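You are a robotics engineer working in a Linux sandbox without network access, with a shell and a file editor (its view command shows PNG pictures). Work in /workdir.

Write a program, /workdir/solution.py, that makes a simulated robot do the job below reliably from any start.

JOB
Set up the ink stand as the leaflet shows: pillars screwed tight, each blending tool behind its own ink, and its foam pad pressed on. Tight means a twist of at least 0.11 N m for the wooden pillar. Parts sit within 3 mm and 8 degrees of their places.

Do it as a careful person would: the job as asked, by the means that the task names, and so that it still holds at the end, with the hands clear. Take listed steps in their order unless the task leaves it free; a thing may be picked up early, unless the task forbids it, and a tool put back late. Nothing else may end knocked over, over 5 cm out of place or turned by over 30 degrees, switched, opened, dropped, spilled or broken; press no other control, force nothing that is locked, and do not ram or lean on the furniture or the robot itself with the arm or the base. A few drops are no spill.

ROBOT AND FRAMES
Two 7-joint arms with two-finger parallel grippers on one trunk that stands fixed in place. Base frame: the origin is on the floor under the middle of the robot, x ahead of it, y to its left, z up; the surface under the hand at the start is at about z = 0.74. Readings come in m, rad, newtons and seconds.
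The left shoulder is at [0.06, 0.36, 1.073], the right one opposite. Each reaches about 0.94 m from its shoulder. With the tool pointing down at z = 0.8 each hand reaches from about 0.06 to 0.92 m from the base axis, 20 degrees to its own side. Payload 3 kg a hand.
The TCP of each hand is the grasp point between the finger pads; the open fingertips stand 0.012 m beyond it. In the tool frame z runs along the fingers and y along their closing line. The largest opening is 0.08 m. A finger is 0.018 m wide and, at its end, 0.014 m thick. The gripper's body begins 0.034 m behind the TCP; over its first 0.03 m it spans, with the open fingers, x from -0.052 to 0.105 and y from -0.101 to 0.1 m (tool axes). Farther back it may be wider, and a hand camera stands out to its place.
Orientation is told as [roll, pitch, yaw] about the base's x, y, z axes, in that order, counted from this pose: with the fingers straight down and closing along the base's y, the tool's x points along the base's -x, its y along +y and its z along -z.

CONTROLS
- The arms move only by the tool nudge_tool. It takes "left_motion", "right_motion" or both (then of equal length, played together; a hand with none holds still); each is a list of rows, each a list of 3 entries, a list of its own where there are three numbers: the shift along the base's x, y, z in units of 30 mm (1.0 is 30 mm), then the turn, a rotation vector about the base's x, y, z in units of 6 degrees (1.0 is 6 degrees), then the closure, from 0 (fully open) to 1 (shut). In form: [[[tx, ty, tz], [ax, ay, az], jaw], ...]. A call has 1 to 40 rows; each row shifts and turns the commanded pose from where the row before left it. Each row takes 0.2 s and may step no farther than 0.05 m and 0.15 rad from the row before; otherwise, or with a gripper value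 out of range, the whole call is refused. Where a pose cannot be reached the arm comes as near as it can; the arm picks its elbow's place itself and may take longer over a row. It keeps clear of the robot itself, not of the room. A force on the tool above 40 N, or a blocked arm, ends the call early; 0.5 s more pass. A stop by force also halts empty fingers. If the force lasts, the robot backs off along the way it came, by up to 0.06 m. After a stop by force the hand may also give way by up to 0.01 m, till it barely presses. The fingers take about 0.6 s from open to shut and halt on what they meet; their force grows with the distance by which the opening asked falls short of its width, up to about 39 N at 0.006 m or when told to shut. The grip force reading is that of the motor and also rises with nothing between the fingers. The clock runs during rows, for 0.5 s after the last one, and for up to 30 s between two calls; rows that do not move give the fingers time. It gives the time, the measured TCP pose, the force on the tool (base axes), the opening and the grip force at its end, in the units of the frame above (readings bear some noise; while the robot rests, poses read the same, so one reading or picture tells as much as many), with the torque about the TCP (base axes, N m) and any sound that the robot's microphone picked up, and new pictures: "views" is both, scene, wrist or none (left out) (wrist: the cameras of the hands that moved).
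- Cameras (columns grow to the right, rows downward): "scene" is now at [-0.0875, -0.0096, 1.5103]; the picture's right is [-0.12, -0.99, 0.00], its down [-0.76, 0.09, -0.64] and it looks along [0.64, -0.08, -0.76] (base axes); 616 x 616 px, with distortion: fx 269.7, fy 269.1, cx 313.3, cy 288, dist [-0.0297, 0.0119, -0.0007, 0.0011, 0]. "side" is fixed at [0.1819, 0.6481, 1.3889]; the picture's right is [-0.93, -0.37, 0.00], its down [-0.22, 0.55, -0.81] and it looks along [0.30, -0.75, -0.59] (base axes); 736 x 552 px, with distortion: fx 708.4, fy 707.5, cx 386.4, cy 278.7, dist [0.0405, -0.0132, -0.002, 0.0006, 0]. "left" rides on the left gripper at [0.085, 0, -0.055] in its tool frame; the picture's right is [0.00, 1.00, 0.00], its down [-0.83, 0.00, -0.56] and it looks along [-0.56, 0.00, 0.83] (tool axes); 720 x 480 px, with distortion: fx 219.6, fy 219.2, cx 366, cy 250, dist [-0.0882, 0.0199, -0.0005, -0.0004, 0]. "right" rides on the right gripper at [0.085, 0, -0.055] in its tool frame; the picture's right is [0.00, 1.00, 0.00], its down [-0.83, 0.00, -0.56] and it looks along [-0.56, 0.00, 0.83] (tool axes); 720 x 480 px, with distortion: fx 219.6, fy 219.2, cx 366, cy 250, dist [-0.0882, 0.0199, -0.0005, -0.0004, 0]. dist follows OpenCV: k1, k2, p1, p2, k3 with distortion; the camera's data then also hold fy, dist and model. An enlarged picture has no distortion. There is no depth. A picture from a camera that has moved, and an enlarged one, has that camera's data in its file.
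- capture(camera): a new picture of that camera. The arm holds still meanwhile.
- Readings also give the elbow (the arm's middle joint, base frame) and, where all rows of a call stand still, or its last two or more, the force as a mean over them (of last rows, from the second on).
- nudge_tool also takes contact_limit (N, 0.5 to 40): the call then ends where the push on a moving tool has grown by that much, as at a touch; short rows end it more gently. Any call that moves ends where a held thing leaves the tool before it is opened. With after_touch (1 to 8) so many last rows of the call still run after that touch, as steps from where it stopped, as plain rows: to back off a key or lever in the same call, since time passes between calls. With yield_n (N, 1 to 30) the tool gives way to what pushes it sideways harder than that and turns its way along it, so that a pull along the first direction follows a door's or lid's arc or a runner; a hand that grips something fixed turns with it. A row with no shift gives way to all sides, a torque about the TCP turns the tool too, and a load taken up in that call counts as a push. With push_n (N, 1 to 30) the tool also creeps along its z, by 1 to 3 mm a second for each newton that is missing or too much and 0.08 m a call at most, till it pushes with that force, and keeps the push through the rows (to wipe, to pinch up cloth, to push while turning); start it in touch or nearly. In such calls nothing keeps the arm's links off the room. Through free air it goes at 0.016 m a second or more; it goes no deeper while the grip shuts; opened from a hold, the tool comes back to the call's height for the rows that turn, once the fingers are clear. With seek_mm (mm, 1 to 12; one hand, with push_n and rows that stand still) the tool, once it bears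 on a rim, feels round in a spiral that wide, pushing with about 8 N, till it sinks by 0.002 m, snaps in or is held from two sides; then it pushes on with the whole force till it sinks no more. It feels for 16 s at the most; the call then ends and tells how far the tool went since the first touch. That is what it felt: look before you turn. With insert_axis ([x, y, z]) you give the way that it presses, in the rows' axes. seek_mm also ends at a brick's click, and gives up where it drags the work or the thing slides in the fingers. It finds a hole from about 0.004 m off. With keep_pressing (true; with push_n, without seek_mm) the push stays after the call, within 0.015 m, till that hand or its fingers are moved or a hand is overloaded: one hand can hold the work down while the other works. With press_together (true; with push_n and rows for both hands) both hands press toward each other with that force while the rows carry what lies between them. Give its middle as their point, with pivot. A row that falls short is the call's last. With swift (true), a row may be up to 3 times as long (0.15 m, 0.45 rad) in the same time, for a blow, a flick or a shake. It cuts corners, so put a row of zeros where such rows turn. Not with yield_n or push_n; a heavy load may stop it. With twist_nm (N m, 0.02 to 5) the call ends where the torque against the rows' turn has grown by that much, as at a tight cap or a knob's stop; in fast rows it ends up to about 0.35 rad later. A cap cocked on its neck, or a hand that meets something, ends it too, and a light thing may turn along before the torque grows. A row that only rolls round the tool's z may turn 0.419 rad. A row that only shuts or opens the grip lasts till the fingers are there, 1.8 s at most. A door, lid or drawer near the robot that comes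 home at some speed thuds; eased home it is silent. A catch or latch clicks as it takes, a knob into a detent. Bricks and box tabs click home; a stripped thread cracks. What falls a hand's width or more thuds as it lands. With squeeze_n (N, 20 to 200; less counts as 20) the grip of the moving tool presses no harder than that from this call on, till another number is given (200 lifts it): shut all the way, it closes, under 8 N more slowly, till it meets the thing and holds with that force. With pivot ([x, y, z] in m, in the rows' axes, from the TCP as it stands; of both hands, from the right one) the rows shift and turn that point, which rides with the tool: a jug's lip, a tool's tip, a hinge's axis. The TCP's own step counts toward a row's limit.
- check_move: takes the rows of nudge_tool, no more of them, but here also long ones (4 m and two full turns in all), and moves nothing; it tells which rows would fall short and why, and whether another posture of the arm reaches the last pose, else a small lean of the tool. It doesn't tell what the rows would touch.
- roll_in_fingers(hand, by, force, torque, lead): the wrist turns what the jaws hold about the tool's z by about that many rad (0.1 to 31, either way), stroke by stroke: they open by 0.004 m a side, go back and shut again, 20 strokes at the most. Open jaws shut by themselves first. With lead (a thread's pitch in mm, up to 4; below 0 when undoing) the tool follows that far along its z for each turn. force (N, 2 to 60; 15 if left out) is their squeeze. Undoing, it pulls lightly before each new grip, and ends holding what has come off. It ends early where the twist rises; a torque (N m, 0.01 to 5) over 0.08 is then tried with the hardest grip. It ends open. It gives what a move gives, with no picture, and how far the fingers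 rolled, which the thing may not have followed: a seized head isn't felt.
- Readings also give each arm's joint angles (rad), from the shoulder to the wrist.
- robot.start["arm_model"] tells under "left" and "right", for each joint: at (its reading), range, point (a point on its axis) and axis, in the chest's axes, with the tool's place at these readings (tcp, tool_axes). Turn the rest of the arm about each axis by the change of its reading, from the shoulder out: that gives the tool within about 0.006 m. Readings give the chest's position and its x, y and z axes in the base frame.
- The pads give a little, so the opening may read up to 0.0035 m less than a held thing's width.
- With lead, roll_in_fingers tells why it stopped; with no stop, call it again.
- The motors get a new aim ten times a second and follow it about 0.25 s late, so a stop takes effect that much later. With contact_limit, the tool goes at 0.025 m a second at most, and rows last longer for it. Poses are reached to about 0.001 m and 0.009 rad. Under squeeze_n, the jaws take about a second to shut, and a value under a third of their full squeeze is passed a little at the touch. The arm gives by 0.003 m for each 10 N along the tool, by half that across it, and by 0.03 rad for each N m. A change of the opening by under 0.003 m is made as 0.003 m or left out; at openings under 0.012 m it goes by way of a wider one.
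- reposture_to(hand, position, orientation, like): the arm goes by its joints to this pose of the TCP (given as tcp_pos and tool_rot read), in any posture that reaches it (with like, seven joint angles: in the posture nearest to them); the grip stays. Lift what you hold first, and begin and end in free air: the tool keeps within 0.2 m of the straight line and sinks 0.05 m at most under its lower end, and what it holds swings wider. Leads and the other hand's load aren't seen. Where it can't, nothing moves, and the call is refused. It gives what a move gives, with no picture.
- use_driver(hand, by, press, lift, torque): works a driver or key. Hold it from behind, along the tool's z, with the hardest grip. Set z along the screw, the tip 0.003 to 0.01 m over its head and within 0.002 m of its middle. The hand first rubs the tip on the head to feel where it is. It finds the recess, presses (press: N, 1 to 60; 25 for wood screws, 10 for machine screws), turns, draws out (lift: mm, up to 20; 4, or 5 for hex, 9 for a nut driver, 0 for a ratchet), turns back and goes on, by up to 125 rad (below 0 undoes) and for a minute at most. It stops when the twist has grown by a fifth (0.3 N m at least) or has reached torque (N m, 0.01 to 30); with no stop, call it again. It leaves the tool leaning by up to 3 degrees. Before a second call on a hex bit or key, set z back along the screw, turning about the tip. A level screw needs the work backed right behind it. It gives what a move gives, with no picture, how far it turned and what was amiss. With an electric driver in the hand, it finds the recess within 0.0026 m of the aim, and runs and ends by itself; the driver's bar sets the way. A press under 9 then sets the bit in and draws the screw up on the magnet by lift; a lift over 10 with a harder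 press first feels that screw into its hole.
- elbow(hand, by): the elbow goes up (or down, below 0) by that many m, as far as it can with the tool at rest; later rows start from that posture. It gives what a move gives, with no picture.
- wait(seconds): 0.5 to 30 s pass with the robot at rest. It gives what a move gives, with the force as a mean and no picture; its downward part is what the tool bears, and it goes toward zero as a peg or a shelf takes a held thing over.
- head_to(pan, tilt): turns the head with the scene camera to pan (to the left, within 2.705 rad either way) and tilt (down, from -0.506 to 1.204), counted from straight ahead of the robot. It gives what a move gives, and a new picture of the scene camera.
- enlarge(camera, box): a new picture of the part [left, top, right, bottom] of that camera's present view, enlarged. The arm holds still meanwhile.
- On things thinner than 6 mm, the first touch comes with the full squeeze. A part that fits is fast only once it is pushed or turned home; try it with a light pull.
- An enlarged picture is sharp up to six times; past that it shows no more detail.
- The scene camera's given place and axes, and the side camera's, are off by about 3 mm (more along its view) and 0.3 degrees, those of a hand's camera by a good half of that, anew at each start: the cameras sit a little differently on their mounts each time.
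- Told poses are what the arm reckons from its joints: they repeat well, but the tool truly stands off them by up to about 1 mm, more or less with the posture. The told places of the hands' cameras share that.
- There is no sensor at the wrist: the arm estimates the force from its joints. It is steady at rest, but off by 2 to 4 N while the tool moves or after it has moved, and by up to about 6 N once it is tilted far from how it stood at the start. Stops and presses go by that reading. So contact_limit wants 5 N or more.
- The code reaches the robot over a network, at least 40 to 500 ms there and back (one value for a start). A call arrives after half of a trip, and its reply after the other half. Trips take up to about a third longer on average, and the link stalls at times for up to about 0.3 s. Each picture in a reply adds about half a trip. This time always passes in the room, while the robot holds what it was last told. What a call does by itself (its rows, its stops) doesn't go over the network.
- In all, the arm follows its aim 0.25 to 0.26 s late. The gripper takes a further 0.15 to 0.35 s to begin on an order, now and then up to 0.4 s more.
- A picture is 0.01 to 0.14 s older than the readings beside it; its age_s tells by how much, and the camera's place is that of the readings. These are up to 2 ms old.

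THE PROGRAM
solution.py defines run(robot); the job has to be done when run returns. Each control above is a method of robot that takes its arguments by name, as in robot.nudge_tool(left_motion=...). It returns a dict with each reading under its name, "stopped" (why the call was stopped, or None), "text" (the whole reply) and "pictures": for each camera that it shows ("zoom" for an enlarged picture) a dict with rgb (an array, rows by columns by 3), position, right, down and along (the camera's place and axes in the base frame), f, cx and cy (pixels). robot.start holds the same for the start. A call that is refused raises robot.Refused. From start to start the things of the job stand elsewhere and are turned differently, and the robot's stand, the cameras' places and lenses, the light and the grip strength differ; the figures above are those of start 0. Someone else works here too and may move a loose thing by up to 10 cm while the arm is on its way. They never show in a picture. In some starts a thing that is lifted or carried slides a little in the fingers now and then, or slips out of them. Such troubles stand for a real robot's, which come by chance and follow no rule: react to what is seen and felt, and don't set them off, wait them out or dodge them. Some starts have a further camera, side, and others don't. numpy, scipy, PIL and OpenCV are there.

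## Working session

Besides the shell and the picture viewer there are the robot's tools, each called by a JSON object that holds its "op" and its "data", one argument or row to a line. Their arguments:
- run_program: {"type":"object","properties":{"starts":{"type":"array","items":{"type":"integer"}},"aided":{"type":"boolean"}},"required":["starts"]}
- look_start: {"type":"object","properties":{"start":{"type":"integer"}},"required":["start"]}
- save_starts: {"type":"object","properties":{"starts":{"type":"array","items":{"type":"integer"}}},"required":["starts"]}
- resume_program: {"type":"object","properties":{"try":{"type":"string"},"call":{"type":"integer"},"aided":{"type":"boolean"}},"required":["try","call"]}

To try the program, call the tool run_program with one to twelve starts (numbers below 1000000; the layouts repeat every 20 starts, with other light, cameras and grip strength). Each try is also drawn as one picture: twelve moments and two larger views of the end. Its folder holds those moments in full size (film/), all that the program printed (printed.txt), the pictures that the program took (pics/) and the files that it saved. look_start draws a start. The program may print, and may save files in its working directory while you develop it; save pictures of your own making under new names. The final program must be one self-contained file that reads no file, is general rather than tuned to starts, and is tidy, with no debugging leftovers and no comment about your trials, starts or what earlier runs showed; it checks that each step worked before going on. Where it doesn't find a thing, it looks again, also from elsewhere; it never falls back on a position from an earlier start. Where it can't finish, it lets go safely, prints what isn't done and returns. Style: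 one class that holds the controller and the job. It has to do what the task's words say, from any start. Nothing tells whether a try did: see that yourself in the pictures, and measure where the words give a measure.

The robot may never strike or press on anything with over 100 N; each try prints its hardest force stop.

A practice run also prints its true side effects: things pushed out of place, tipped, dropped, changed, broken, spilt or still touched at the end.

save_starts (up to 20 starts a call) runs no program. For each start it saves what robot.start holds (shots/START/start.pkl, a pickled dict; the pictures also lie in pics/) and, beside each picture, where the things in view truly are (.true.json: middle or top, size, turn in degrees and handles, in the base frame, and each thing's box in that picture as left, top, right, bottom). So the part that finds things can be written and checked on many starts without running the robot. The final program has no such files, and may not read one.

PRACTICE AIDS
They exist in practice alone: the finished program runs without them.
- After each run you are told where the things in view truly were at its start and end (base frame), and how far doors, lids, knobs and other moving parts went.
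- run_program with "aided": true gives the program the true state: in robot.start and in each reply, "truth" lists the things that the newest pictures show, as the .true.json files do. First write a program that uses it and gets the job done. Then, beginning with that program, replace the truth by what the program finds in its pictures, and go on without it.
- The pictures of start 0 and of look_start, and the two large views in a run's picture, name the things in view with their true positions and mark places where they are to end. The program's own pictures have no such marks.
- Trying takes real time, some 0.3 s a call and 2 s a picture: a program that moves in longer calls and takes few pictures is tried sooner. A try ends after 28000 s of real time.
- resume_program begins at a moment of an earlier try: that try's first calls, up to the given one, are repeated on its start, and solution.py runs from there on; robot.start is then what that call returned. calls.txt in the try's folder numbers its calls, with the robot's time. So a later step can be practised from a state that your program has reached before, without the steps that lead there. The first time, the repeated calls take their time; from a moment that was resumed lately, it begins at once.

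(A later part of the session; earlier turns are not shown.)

View /workdir/pics/side0.png

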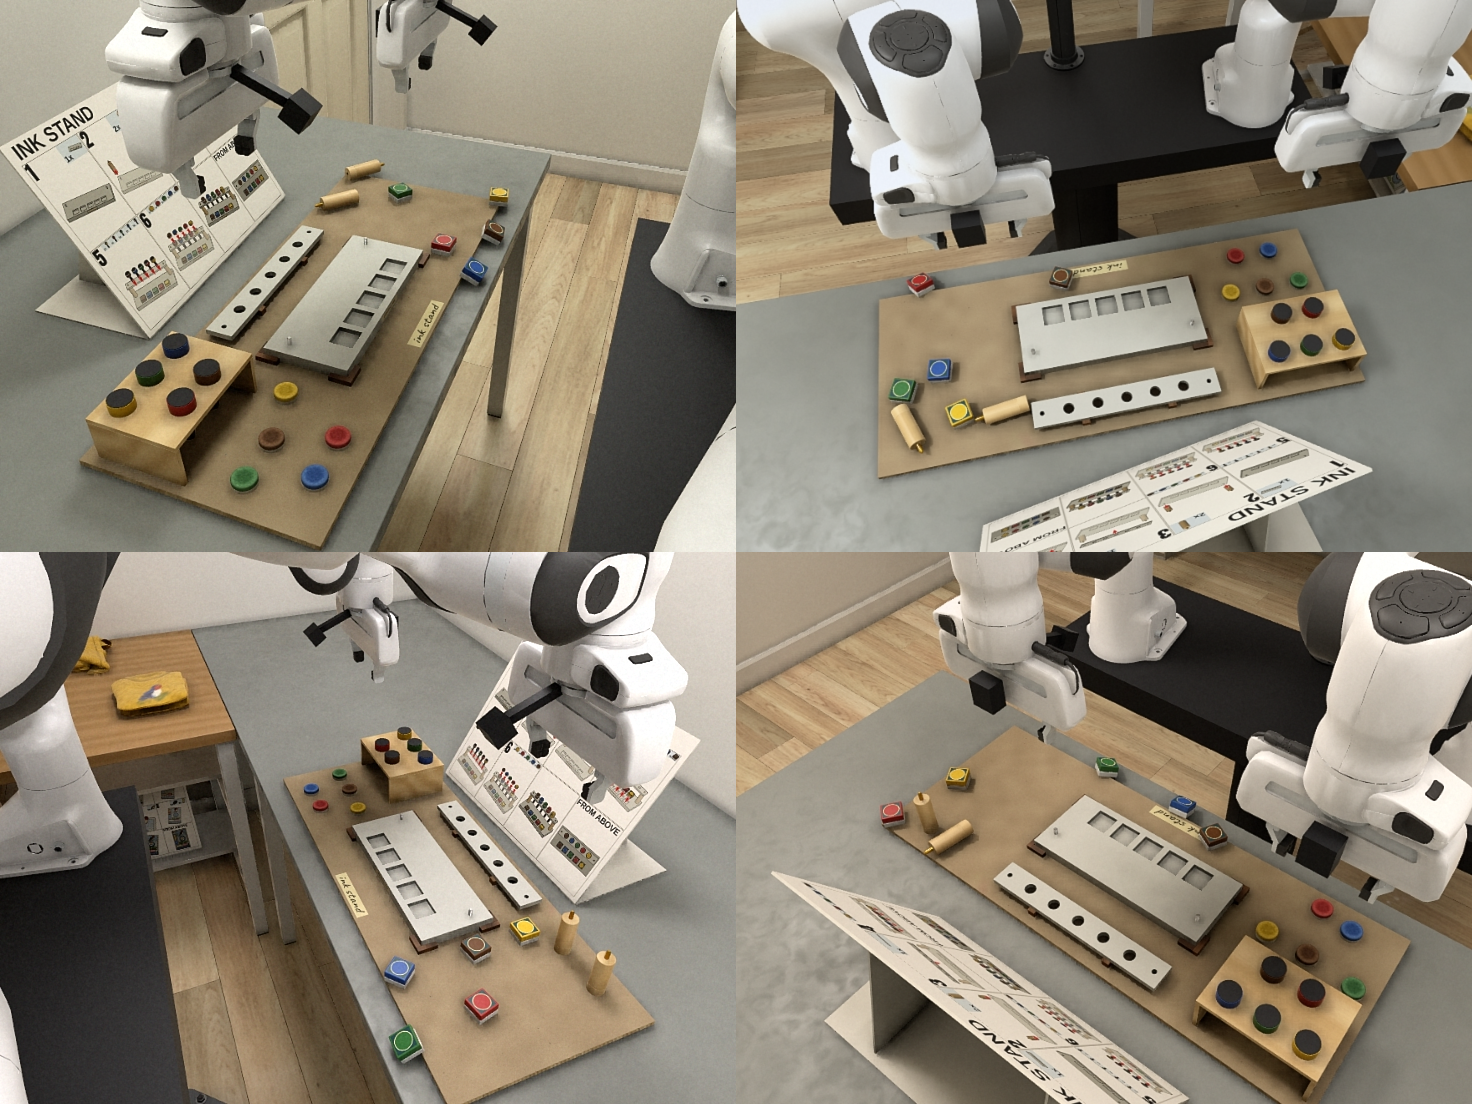

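View /workdir/pics/side1.png

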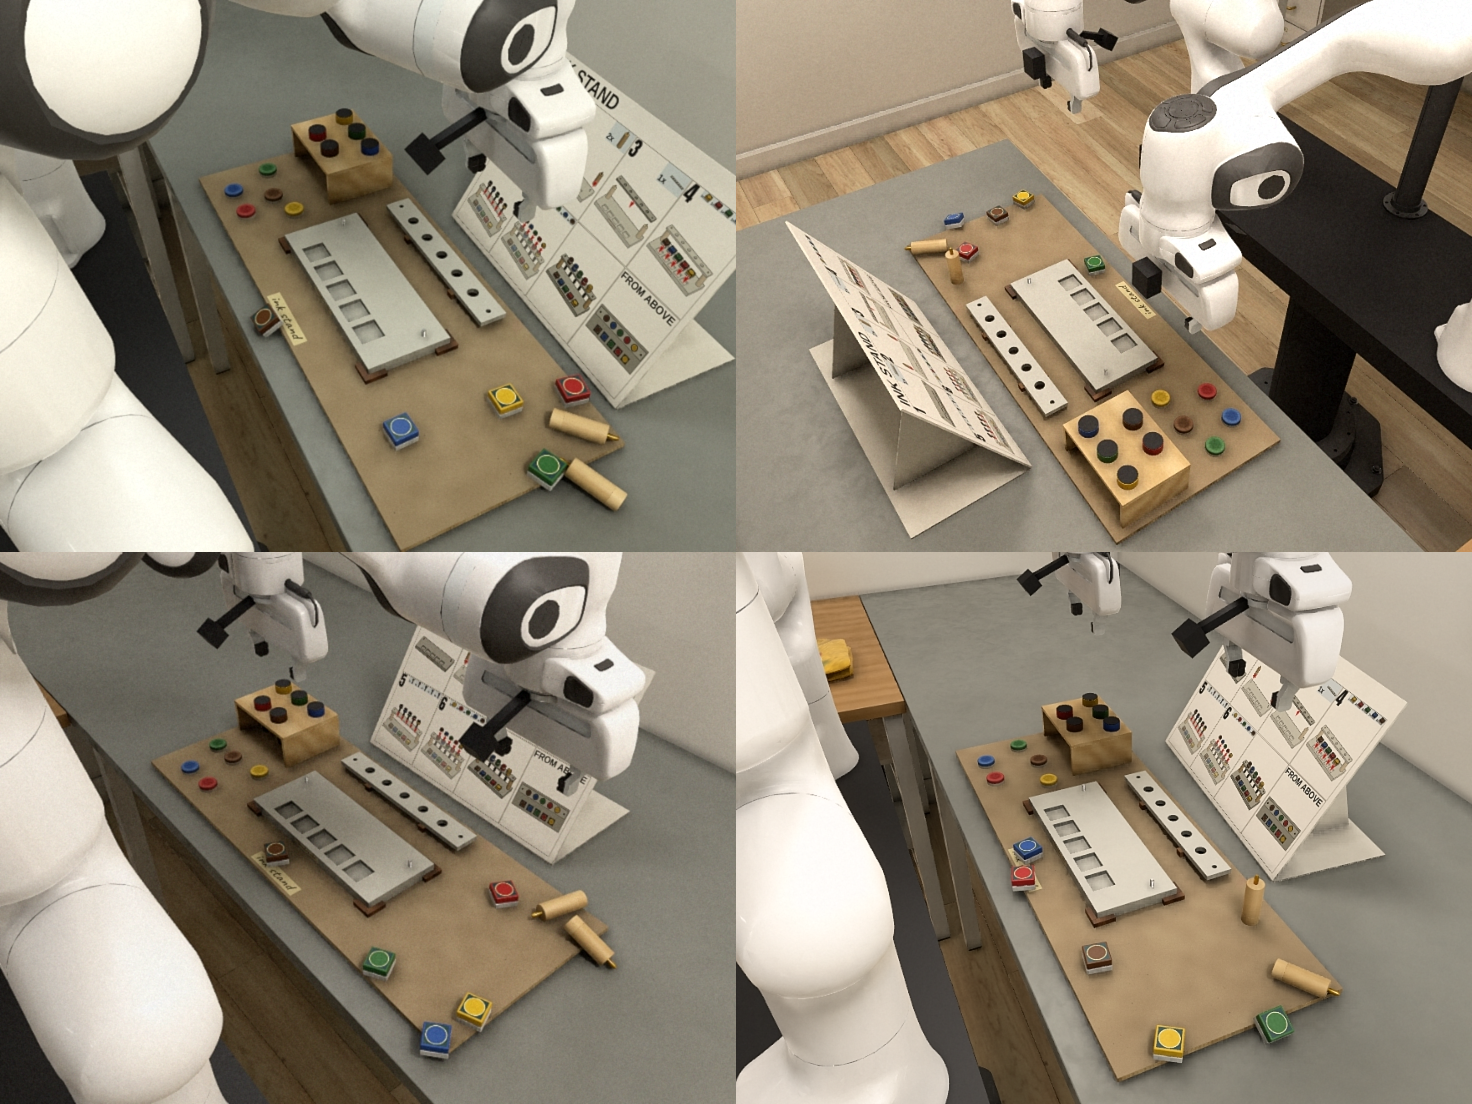

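View /workdir/pics/side2.png

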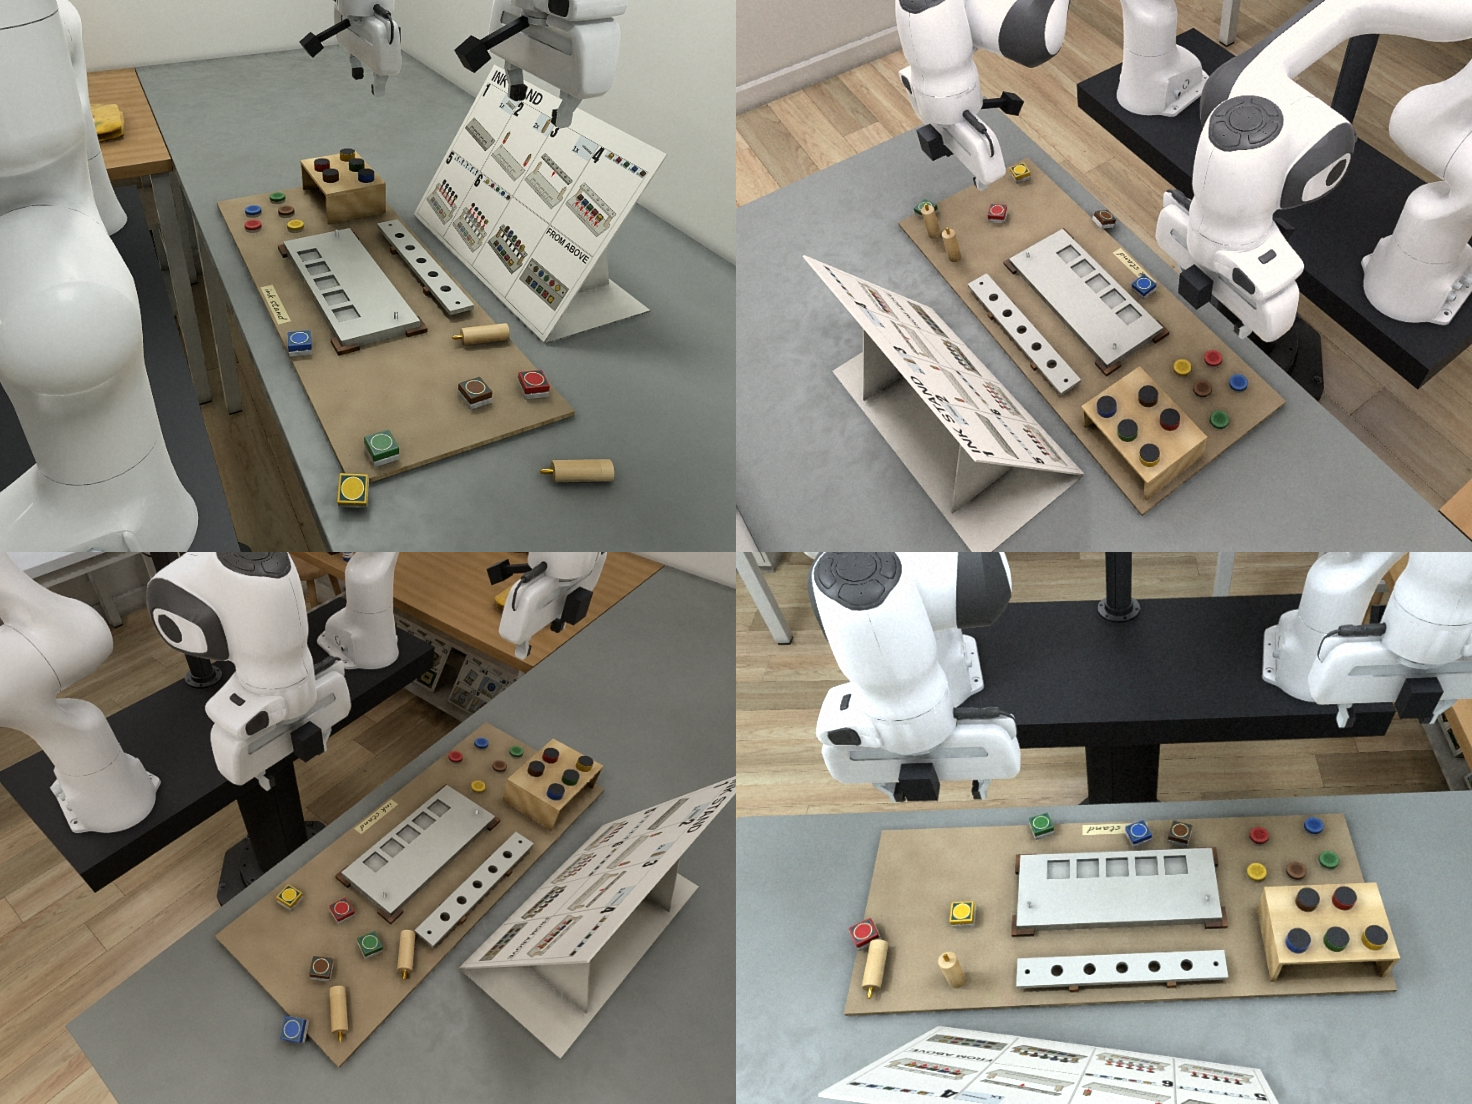

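View /workdir/pics/side3.png

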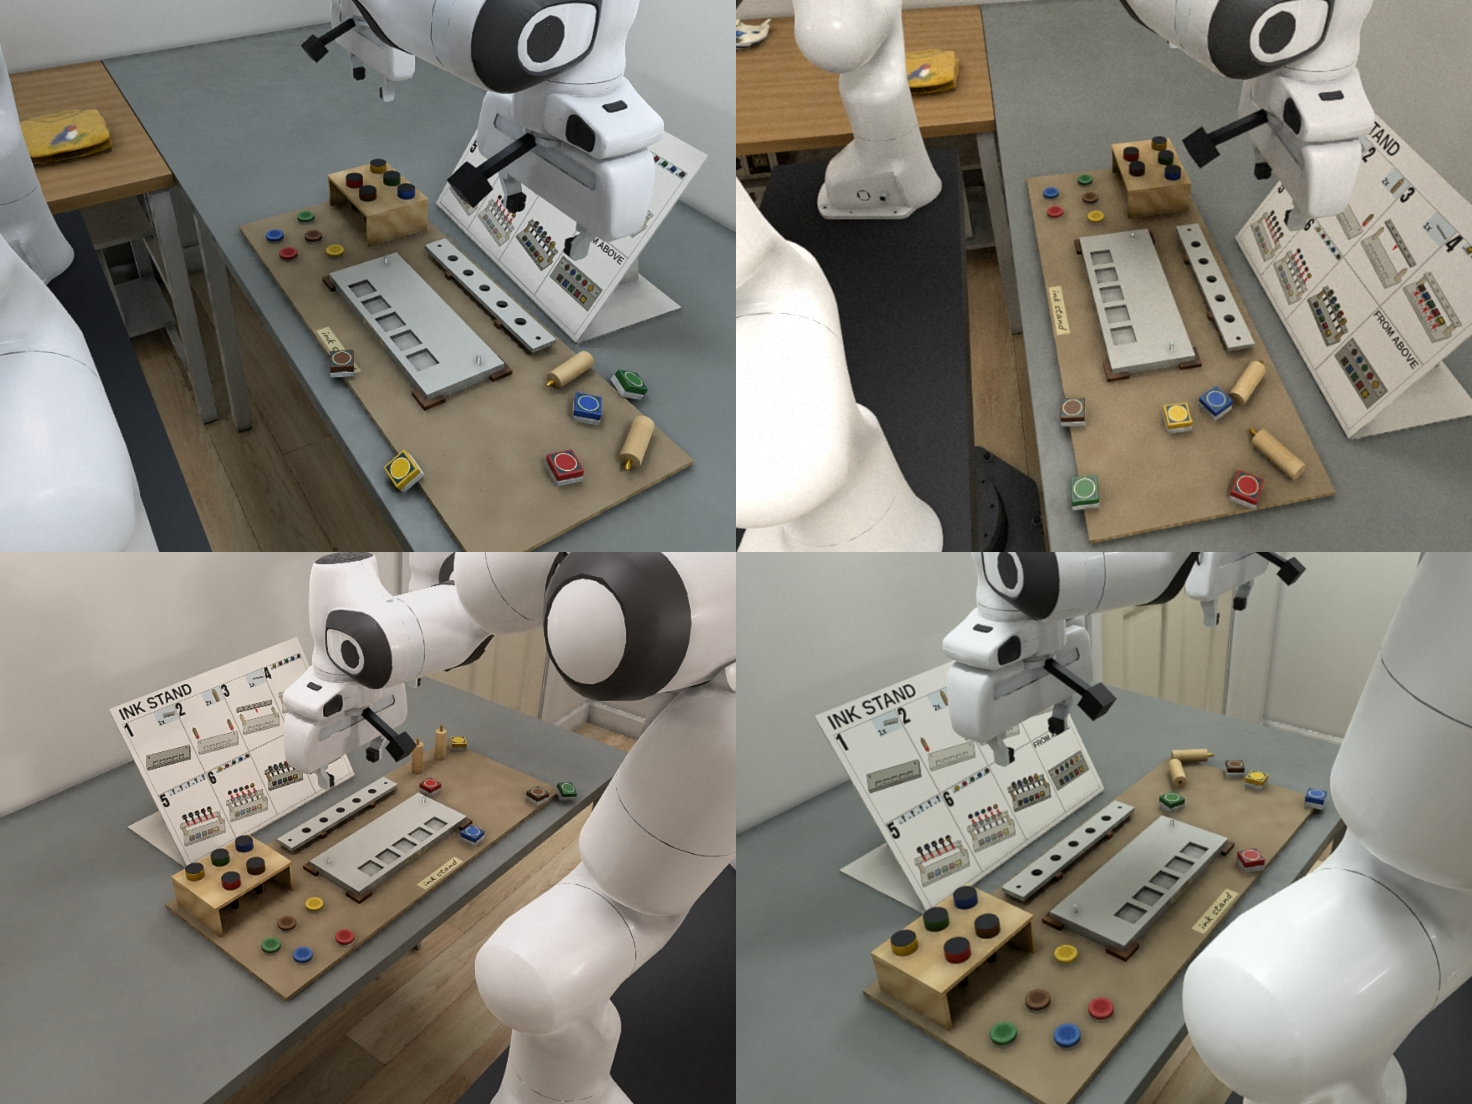

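View /workdir/pics/side4.png

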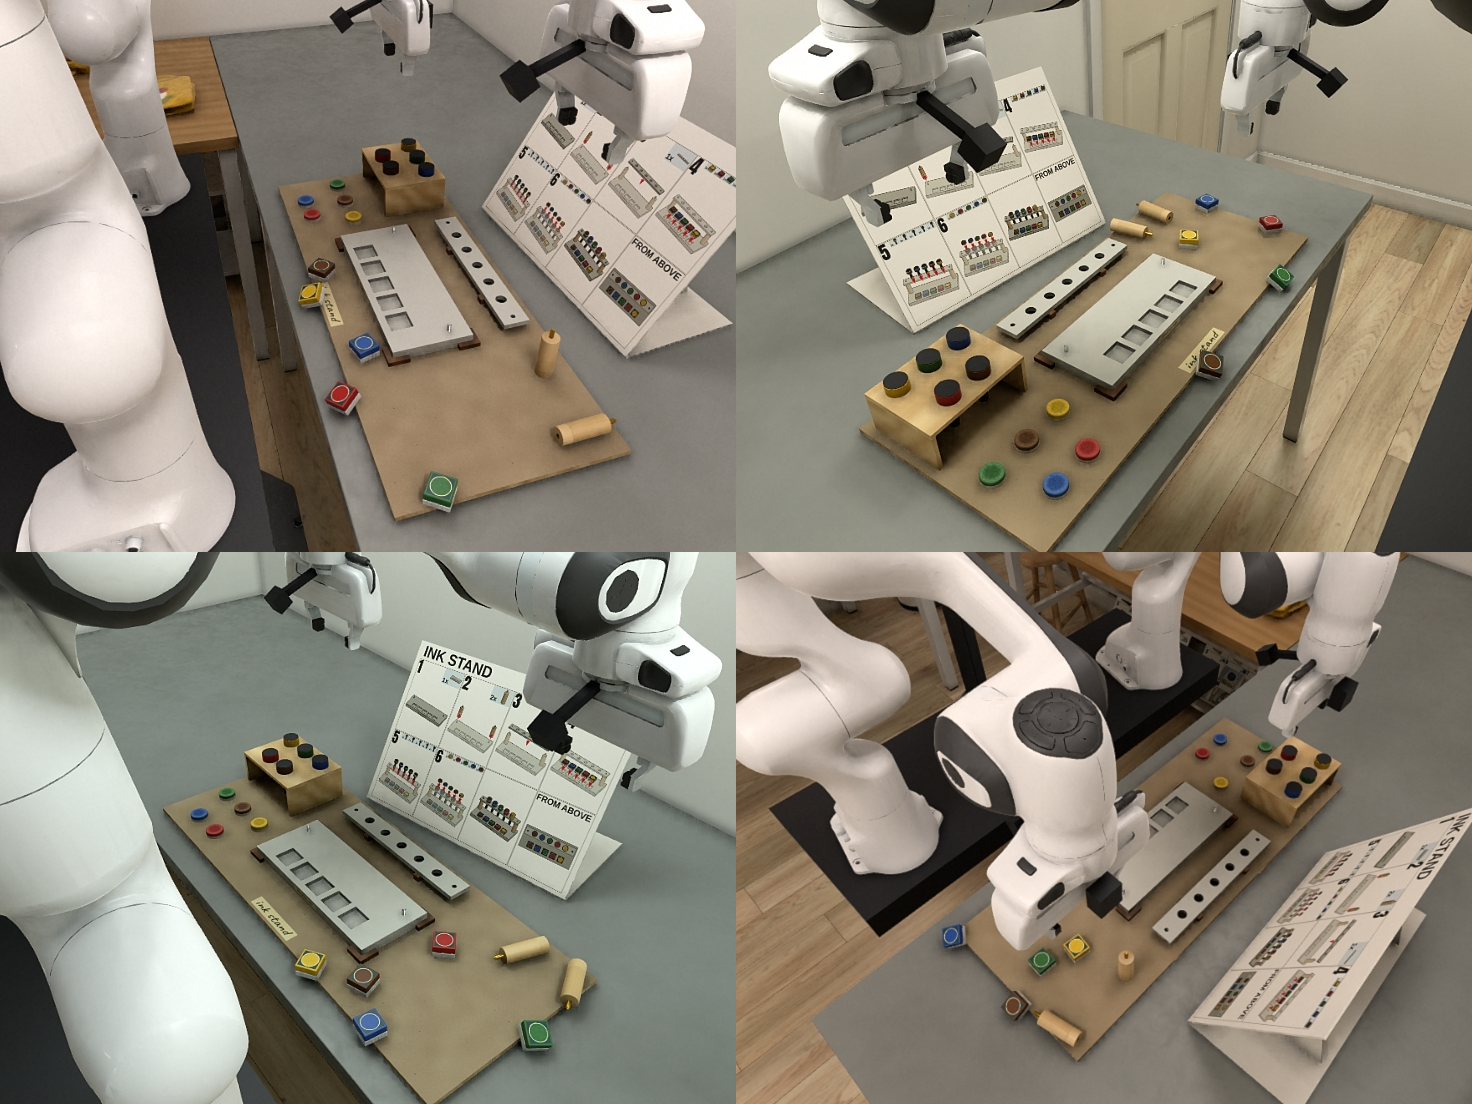

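```bash
cd /workdir; mkdir -p dev; cat > dev/base0.py <<'EOF'
import numpy as np, cv2, pickle
from scipy.spatial.transform import Rotation as Rot

R0 = np.diag([-1.0, 1.0, -1.0])

class Ctl:
    def __init__(self, robot):
        self.robot = robot
        self.s = robot.start
        self.jaw = {h: float(np.clip(1 - self.s[h + '_opening'] / 0.08, 0, 1)) for h in ('left', 'right')}
    def pose(self, h):
        return np.array(self.s[h + '_tcp_pos']), Rot.from_euler('xyz', self.s[h + '_tool_rot'])
    def rows(self, h, p=None, r=None, jaw=None, step=0.04, astep=0.14, n=1):
        p0, r0 = self.pose(h)
        p = p0 if p is None else np.array(p, float)
        r = r0 if r is None else r
        if jaw is not None: self.jaw[h] = jaw
        d = p - p0; w = (r * r0.inv()).as_rotvec()
        n = max(n, int(np.ceil(np.linalg.norm(d) / step)), int(np.ceil(np.linalg.norm(w) / astep)))
        return [[list(d / n / 0.03), list(w / n / np.radians(6)), self.jaw[h]]] * n
    def go(self, h, p=None, r=None, jaw=None, step=0.04, n=1, **kw):
        rows = self.rows(h, p, r, jaw, step, n=n)
        self.s = self.robot.nudge_tool(**{h + '_motion': rows}, **kw)
        print(h, 'go', p, '->', self.s[h + '_tcp_pos'], self.s[h + '_tool_rot'], self.s[h + '_contact_force'], self.s[h+'_opening'], self.s['stopped'], self.s['time'])
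        return self.s

def project(cam, P):
    P = np.atleast_2d(P) - cam['position']
    z = P @ cam['along']; x = P @ cam['right'] / z; y = P @ cam['down'] / z
    if cam.get('dist') is not None:
        k1, k2, p1, p2, k3 = cam['dist']; r2 = x * x + y * y
        g = 1 + k1 * r2 + k2 * r2 * r2 + k3 * r2 ** 3
        x, y = x * g + 2 * p1 * x * y + p2 * (r2 + 2 * x * x), y * g + p1 * (r2 + 2 * y * y) + 2 * p2 * x * y
    return np.stack([cam['f'] * x + cam['cx'], cam.get('fy', cam['f']) * y + cam['cy']], -1)
EOF
cat dev/base0.py > solution.py; cat >> solution.py <<'EOF'
def run(robot):
    c = Ctl(robot)
    T = {t['name']: t for t in (robot.start['truth']['things'] if isinstance(robot.start['truth'], dict) else robot.start['truth'])}
    print(robot.start['truth'])
    rail = np.array(T['five hole rail']['centre'])
    c.go('left', [0.45, 0.5, 1.1]); c.go('right', [0.45, -0.55, 1.1])
    s = robot.head_to(pan=float(np.arctan2(rail[1], rail[0] + 0.1)), tilt=0.72)
    cam = s['pictures']['scene']
    def zoom(P, half):
        u, v = project(cam, P)[0]
        z = robot.enlarge(camera='scene', box=[int(u - half), int(v - half), int(u + half), int(v + half)])
        print({k: (v if k != 'rgb' else v.shape) for k, v in z['pictures']['zoom'].items()}, z['text'][-200:])
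    zoom(rail + [0.17, 0, 0.1], 60)
    for dy in (0.1, -0.1):
        for dx, dz in ((0.2, 0.17), (0.13, 0.04)):
            zoom(rail + [dx, dy, dz], 30)
    zoom(rail + [-0.1, 0, 0], 50)
    zoom(rail + [-0.1, 0.27, 0], 50)
    zoom(rail + [-0.1, -0.27, 0], 50)
EOF
```

```text
(no output)
```

{"op": "run_program", "data": {
  "starts": [0],
  "aided": true
}}

```text
start 0: the program ran to its end; ended at 8 s after 11 calls; force stops 0; side effects: none; picture: runs/002_start0/film.png
truly, at the start (base frame, m): five hole rail middle [0.655, -0.08, 0.764], turned -90.0 degrees; brown ink cube middle [0.38, -0.335, 0.755], turned -170.0 degrees; brown blending tool middle [0.59, 0.175, 0.793], turned -90.0 degrees; brown foam pad middle [0.505, 0.19, 0.755], turned -90.0 degrees; blue ink cube middle [0.38, -0.217, 0.755], turned -93.0 degrees; blue blending tool middle [0.65, 0.15, 0.793], turned -90.0 degrees; blue foam pad middle [0.435, 0.22, 0.755], turned -90.0 degrees; green ink cube middle [0.567, -0.396, 0.76], turned -127.0 degrees; green blending tool middle [0.65, 0.2, 0.793], turned -90.0 degrees; green foam pad middle [0.505, 0.25, 0.755], turned -90.0 degrees; red ink cube middle [0.443, -0.263, 0.76], turned -93.0 degrees; red blending tool middle [0.59, 0.225, 0.793], turned -90.0 degrees; red foam pad middle [0.435, 0.16, 0.755], turned -90.0 degrees; yellow ink cube middle [0.399, -0.445, 0.76], turned -79.0 degrees; yellow blending tool middle [0.65, 0.25, 0.793], turned -90.0 degrees; yellow foam pad middle [0.525, 0.118, 0.755], turned 101.0 degrees
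truly, at the end (base frame, m): five hole rail middle [0.655, -0.08, 0.764], turned -90.0 degrees; brown ink cube middle [0.38, -0.335, 0.755], turned -170.0 degrees; brown blending tool middle [0.59, 0.175, 0.793], turned -90.0 degrees; brown foam pad middle [0.505, 0.19, 0.755], turned -90.0 degrees; blue ink cube middle [0.38, -0.217, 0.755], turned -93.0 degrees; blue blending tool middle [0.65, 0.15, 0.793], turned -90.0 degrees; blue foam pad middle [0.435, 0.22, 0.755], turned -90.0 degrees; green ink cube middle [0.567, -0.396, 0.76], turned -127.0 degrees; green blending tool middle [0.65, 0.2, 0.793], turned -90.0 degrees; green foam pad middle [0.505, 0.25, 0.755], turned -90.0 degrees; red ink cube middle [0.443, -0.263, 0.76], turned -93.0 degrees; red blending tool middle [0.59, 0.225, 0.793], turned -90.0 degrees; red foam pad middle [0.435, 0.16, 0.755], turned -90.0 degrees; yellow ink cube middle [0.399, -0.445, 0.76], turned -79.0 degrees; yellow blending tool middle [0.65, 0.25, 0.793], turned -90.0 degrees; yellow foam pad middle [0.525, 0.118, 0.755], turned 101.0 degrees
 [0.003, 0.0, 0.002] [1.1, 0.3, 0.6] 0.08 None 4.9
{'position': array([-0.0803, -0.0089,  1.5225]), 'right': array([-0.1059, -0.9944,  0.    ]), 'down': array([-0.6554,  0.0698, -0.752 ]), 'along': array([ 0.7478, -0.0796, -0.6592]), 'f': 1375.3, 'cx': 340.6, 'cy': 436.2, 'age_s': 0.035, 'rgb': (616, 616, 3)} 5.10 times; it has an f, cx and cy of its own
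{'position': array([-0.0803, -0.0089,  1.5225]), 'right': array([-0.1059, -0.9944,  0.    ]), 'down': array([-0.6554,  0.0698, -0.752 ]), 'along': array([ 0.7478, -0.0796, -0.6592]), 'f': 2752.6, 'cx': 638.8, 'cy': 738.8, 'age_s': 0.038, 'rgb': (616, 616, 3)} 10.21 times; it has an f, cx and cy of its own
{'position': array([-0.0803, -0.0089,  1.5225]), 'right': array([-0.1059, -0.9944,  0.    ]), 'down': array([-0.6554,  0.0698, -0.752 ]), 'along': array([ 0.7478, -0.0796, -0.6592]), 'f': 2756.6, 'cx': 608.3, 'cy': 368.9, 'age_s': 0.044, 'rgb': (616, 616, 3)} 10.22 times; it has an f, cx and cy of its own
{'position': array([-0.0803, -0.0089,  1.5225]), 'right': array([-0.1059, -0.9944,  0.    ]), 'down': array([-0.6554,  0.0698, -0.752 ]), 'along': array([ 0.7478, -0.0796, -0.6592]), 'f': 2756.6, 'cx': 137.3, 'cy': 769.4, 'age_s': 0.04, 'rgb': (616, 616, 3)} 10.22 times; it has an f, cx and cy of its own
{'position': array([-0.0803, -0.0089,  1.5225]), 'right': array([-0.1059, -0.9944,  0.    ]), 'down': array([-0.6554,  0.0698, -0.752 ]), 'along': array([ 0.7478, -0.0796, -0.6592]), 'f': 2760.6, 'cx': 126.7, 'cy': 410.9, 'age_s': 0.036, 'rgb': (616, 616, 3)} 10.24 times; it has an f, cx and cy of its own
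{'position': array([-0.0803, -0.0089,  1.5225]), 'right': array([-0.1059, -0.9944,  0.    ]), 'down': array([-0.6554,  0.0698, -0.752 ]), 'along': array([ 0.7478, -0.0796, -0.6592]), 'f': 1650.1, 'cx': 303.9, 'cy': 61.2, 'age_s': 0.018, 'rgb': (616, 616, 3)} 6.12 times; it has an f, cx and cy of its own
{'position': array([-0.0803, -0.0089,  1.5225]), 'right': array([-0.1059, -0.9944,  0.    ]), 'down': array([-0.6554,  0.0698, -0.752 ]), 'along': array([ 0.7478, -0.0796, -0.6592]), 'f': 1638.7, 'cx': 763.7, 'cy': 24.7, 'age_s': 0.038, 'rgb': (616, 616, 3)} 6.08 times; it has an f, cx and cy of its own
{'position': array([-0.0803, -0.0089,  1.5225]), 'right': array([-0.1059, -0.9944,  0.    ]), 'down': array([-0.6554,  0.0698, -0.752 ]), 'along': array([ 0.7478, -0.0796, -0.6592]), 'f': 1645.8, 'cx': -138.1, 'cy': 98.0, 'age_s': 0.021, 'rgb': (616, 616, 3)} 6.10 times; it has an f, cx and cy of its own
```

```bash
cd /workdir; ls -R runs/002_start0; cat runs/002_start0/calls.txt | cut -c1-200; grep go runs/002_start0/printed.txt; head -c 300 runs/002_start0/printed.txt
cat > dev/mont.py <<'EOF'
import sys
from PIL import Image, ImageDraw
out=sys.argv[1]; cols=int(sys.argv[2]); sc=float(sys.argv[3]); fs=sys.argv[4:]
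ims=[Image.open(f).convert('RGB') for f in fs]
ims=[i.resize((int(i.width*sc),int(i.height*sc)),Image.LANCZOS) for i in ims]
w=max(i.width for i in ims); h=max(i.height for i in ims)
W=Image.new('RGB',(w*cols,h*((len(ims)+cols-1)//cols)))
for k,(i,f) in enumerate(zip(ims,fs)):
    ImageDraw.Draw(i).text((2,2),'/'.join(f.split('/')[-3::2]) if f.count('/')>=2 else f,fill=(255,0,255))
    W.paste(i,((k%cols)*w,(k//cols)*h))
W.save(out)
EOF
python3 dev/mont.py pics/m.png 3 0.85 runs/002_start0/pics/*.png
```

```text
runs/002_start0:
calls.txt
film
film.png
pics
printed.txt
solution.py

runs/002_start0/film:
00_0s.png
01_0s.png
02_0s.png
03_6s.png
04_6s.png
05_6s.png
06_6s.png
07_6s.png
08_6s.png
09_8s.png
10_8s.png
11_8s.png

runs/002_start0/pics:
000_left.json
000_left.png
000_right.json
000_right.png
000_scene.json
000_scene.png
000_side.json
000_side.png
003_scene.json
003_scene.png
004_zoom.json
004_zoom.png
005_zoom.json
005_zoom.png
006_zoom.json
006_zoom.png
007_zoom.json
007_zoom.png
008_zoom.json
008_zoom.png
009_zoom.json
009_zoom.png
010_zoom.json
010_zoom.png
011_zoom.json
011_zoom.png
1 2.7 s nudge_tool
2 4.9 s nudge_tool
3 6.2 s head_to
4 6.4 s enlarge
5 6.7 s enlarge
6 6.9 s enlarge
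7 7.2 s enlarge
8 7.4 s enlarge
9 7.6 s enlarge
10 7.9 s enlarge
11 8.1 s enlarge
left go [0.45, 0.5, 1.1] -> [0.4493, 0.5, 1.0996] [-0.004, -0.002, 0.0] [1.9, -0.2, -1.0] 0.08 None 2.7
right go [0.45, -0.55, 1.1] -> [0.4498, -0.5502, 1.1009] [0.003, 0.0, 0.002] [1.1, 0.3, 0.6] 0.08 None 4.9
[{'name': 'five hole rail', 'centre': [0.655, -0.08, 0.764], 'size': [0.284, 0.04, 0.008], 'yaw': -90.0, 'tilt': 0, 'foot_top_z': [0.76, 0.768]}, {'name': 'brown ink cube', 'centre': [0.38, -0.335, 0.755], 'size': [0.032, 0.032, 0.02], 'yaw': -170.0, 'tilt': 25, 'foot_top_z': [0.739, 0.771]}, {'name
```

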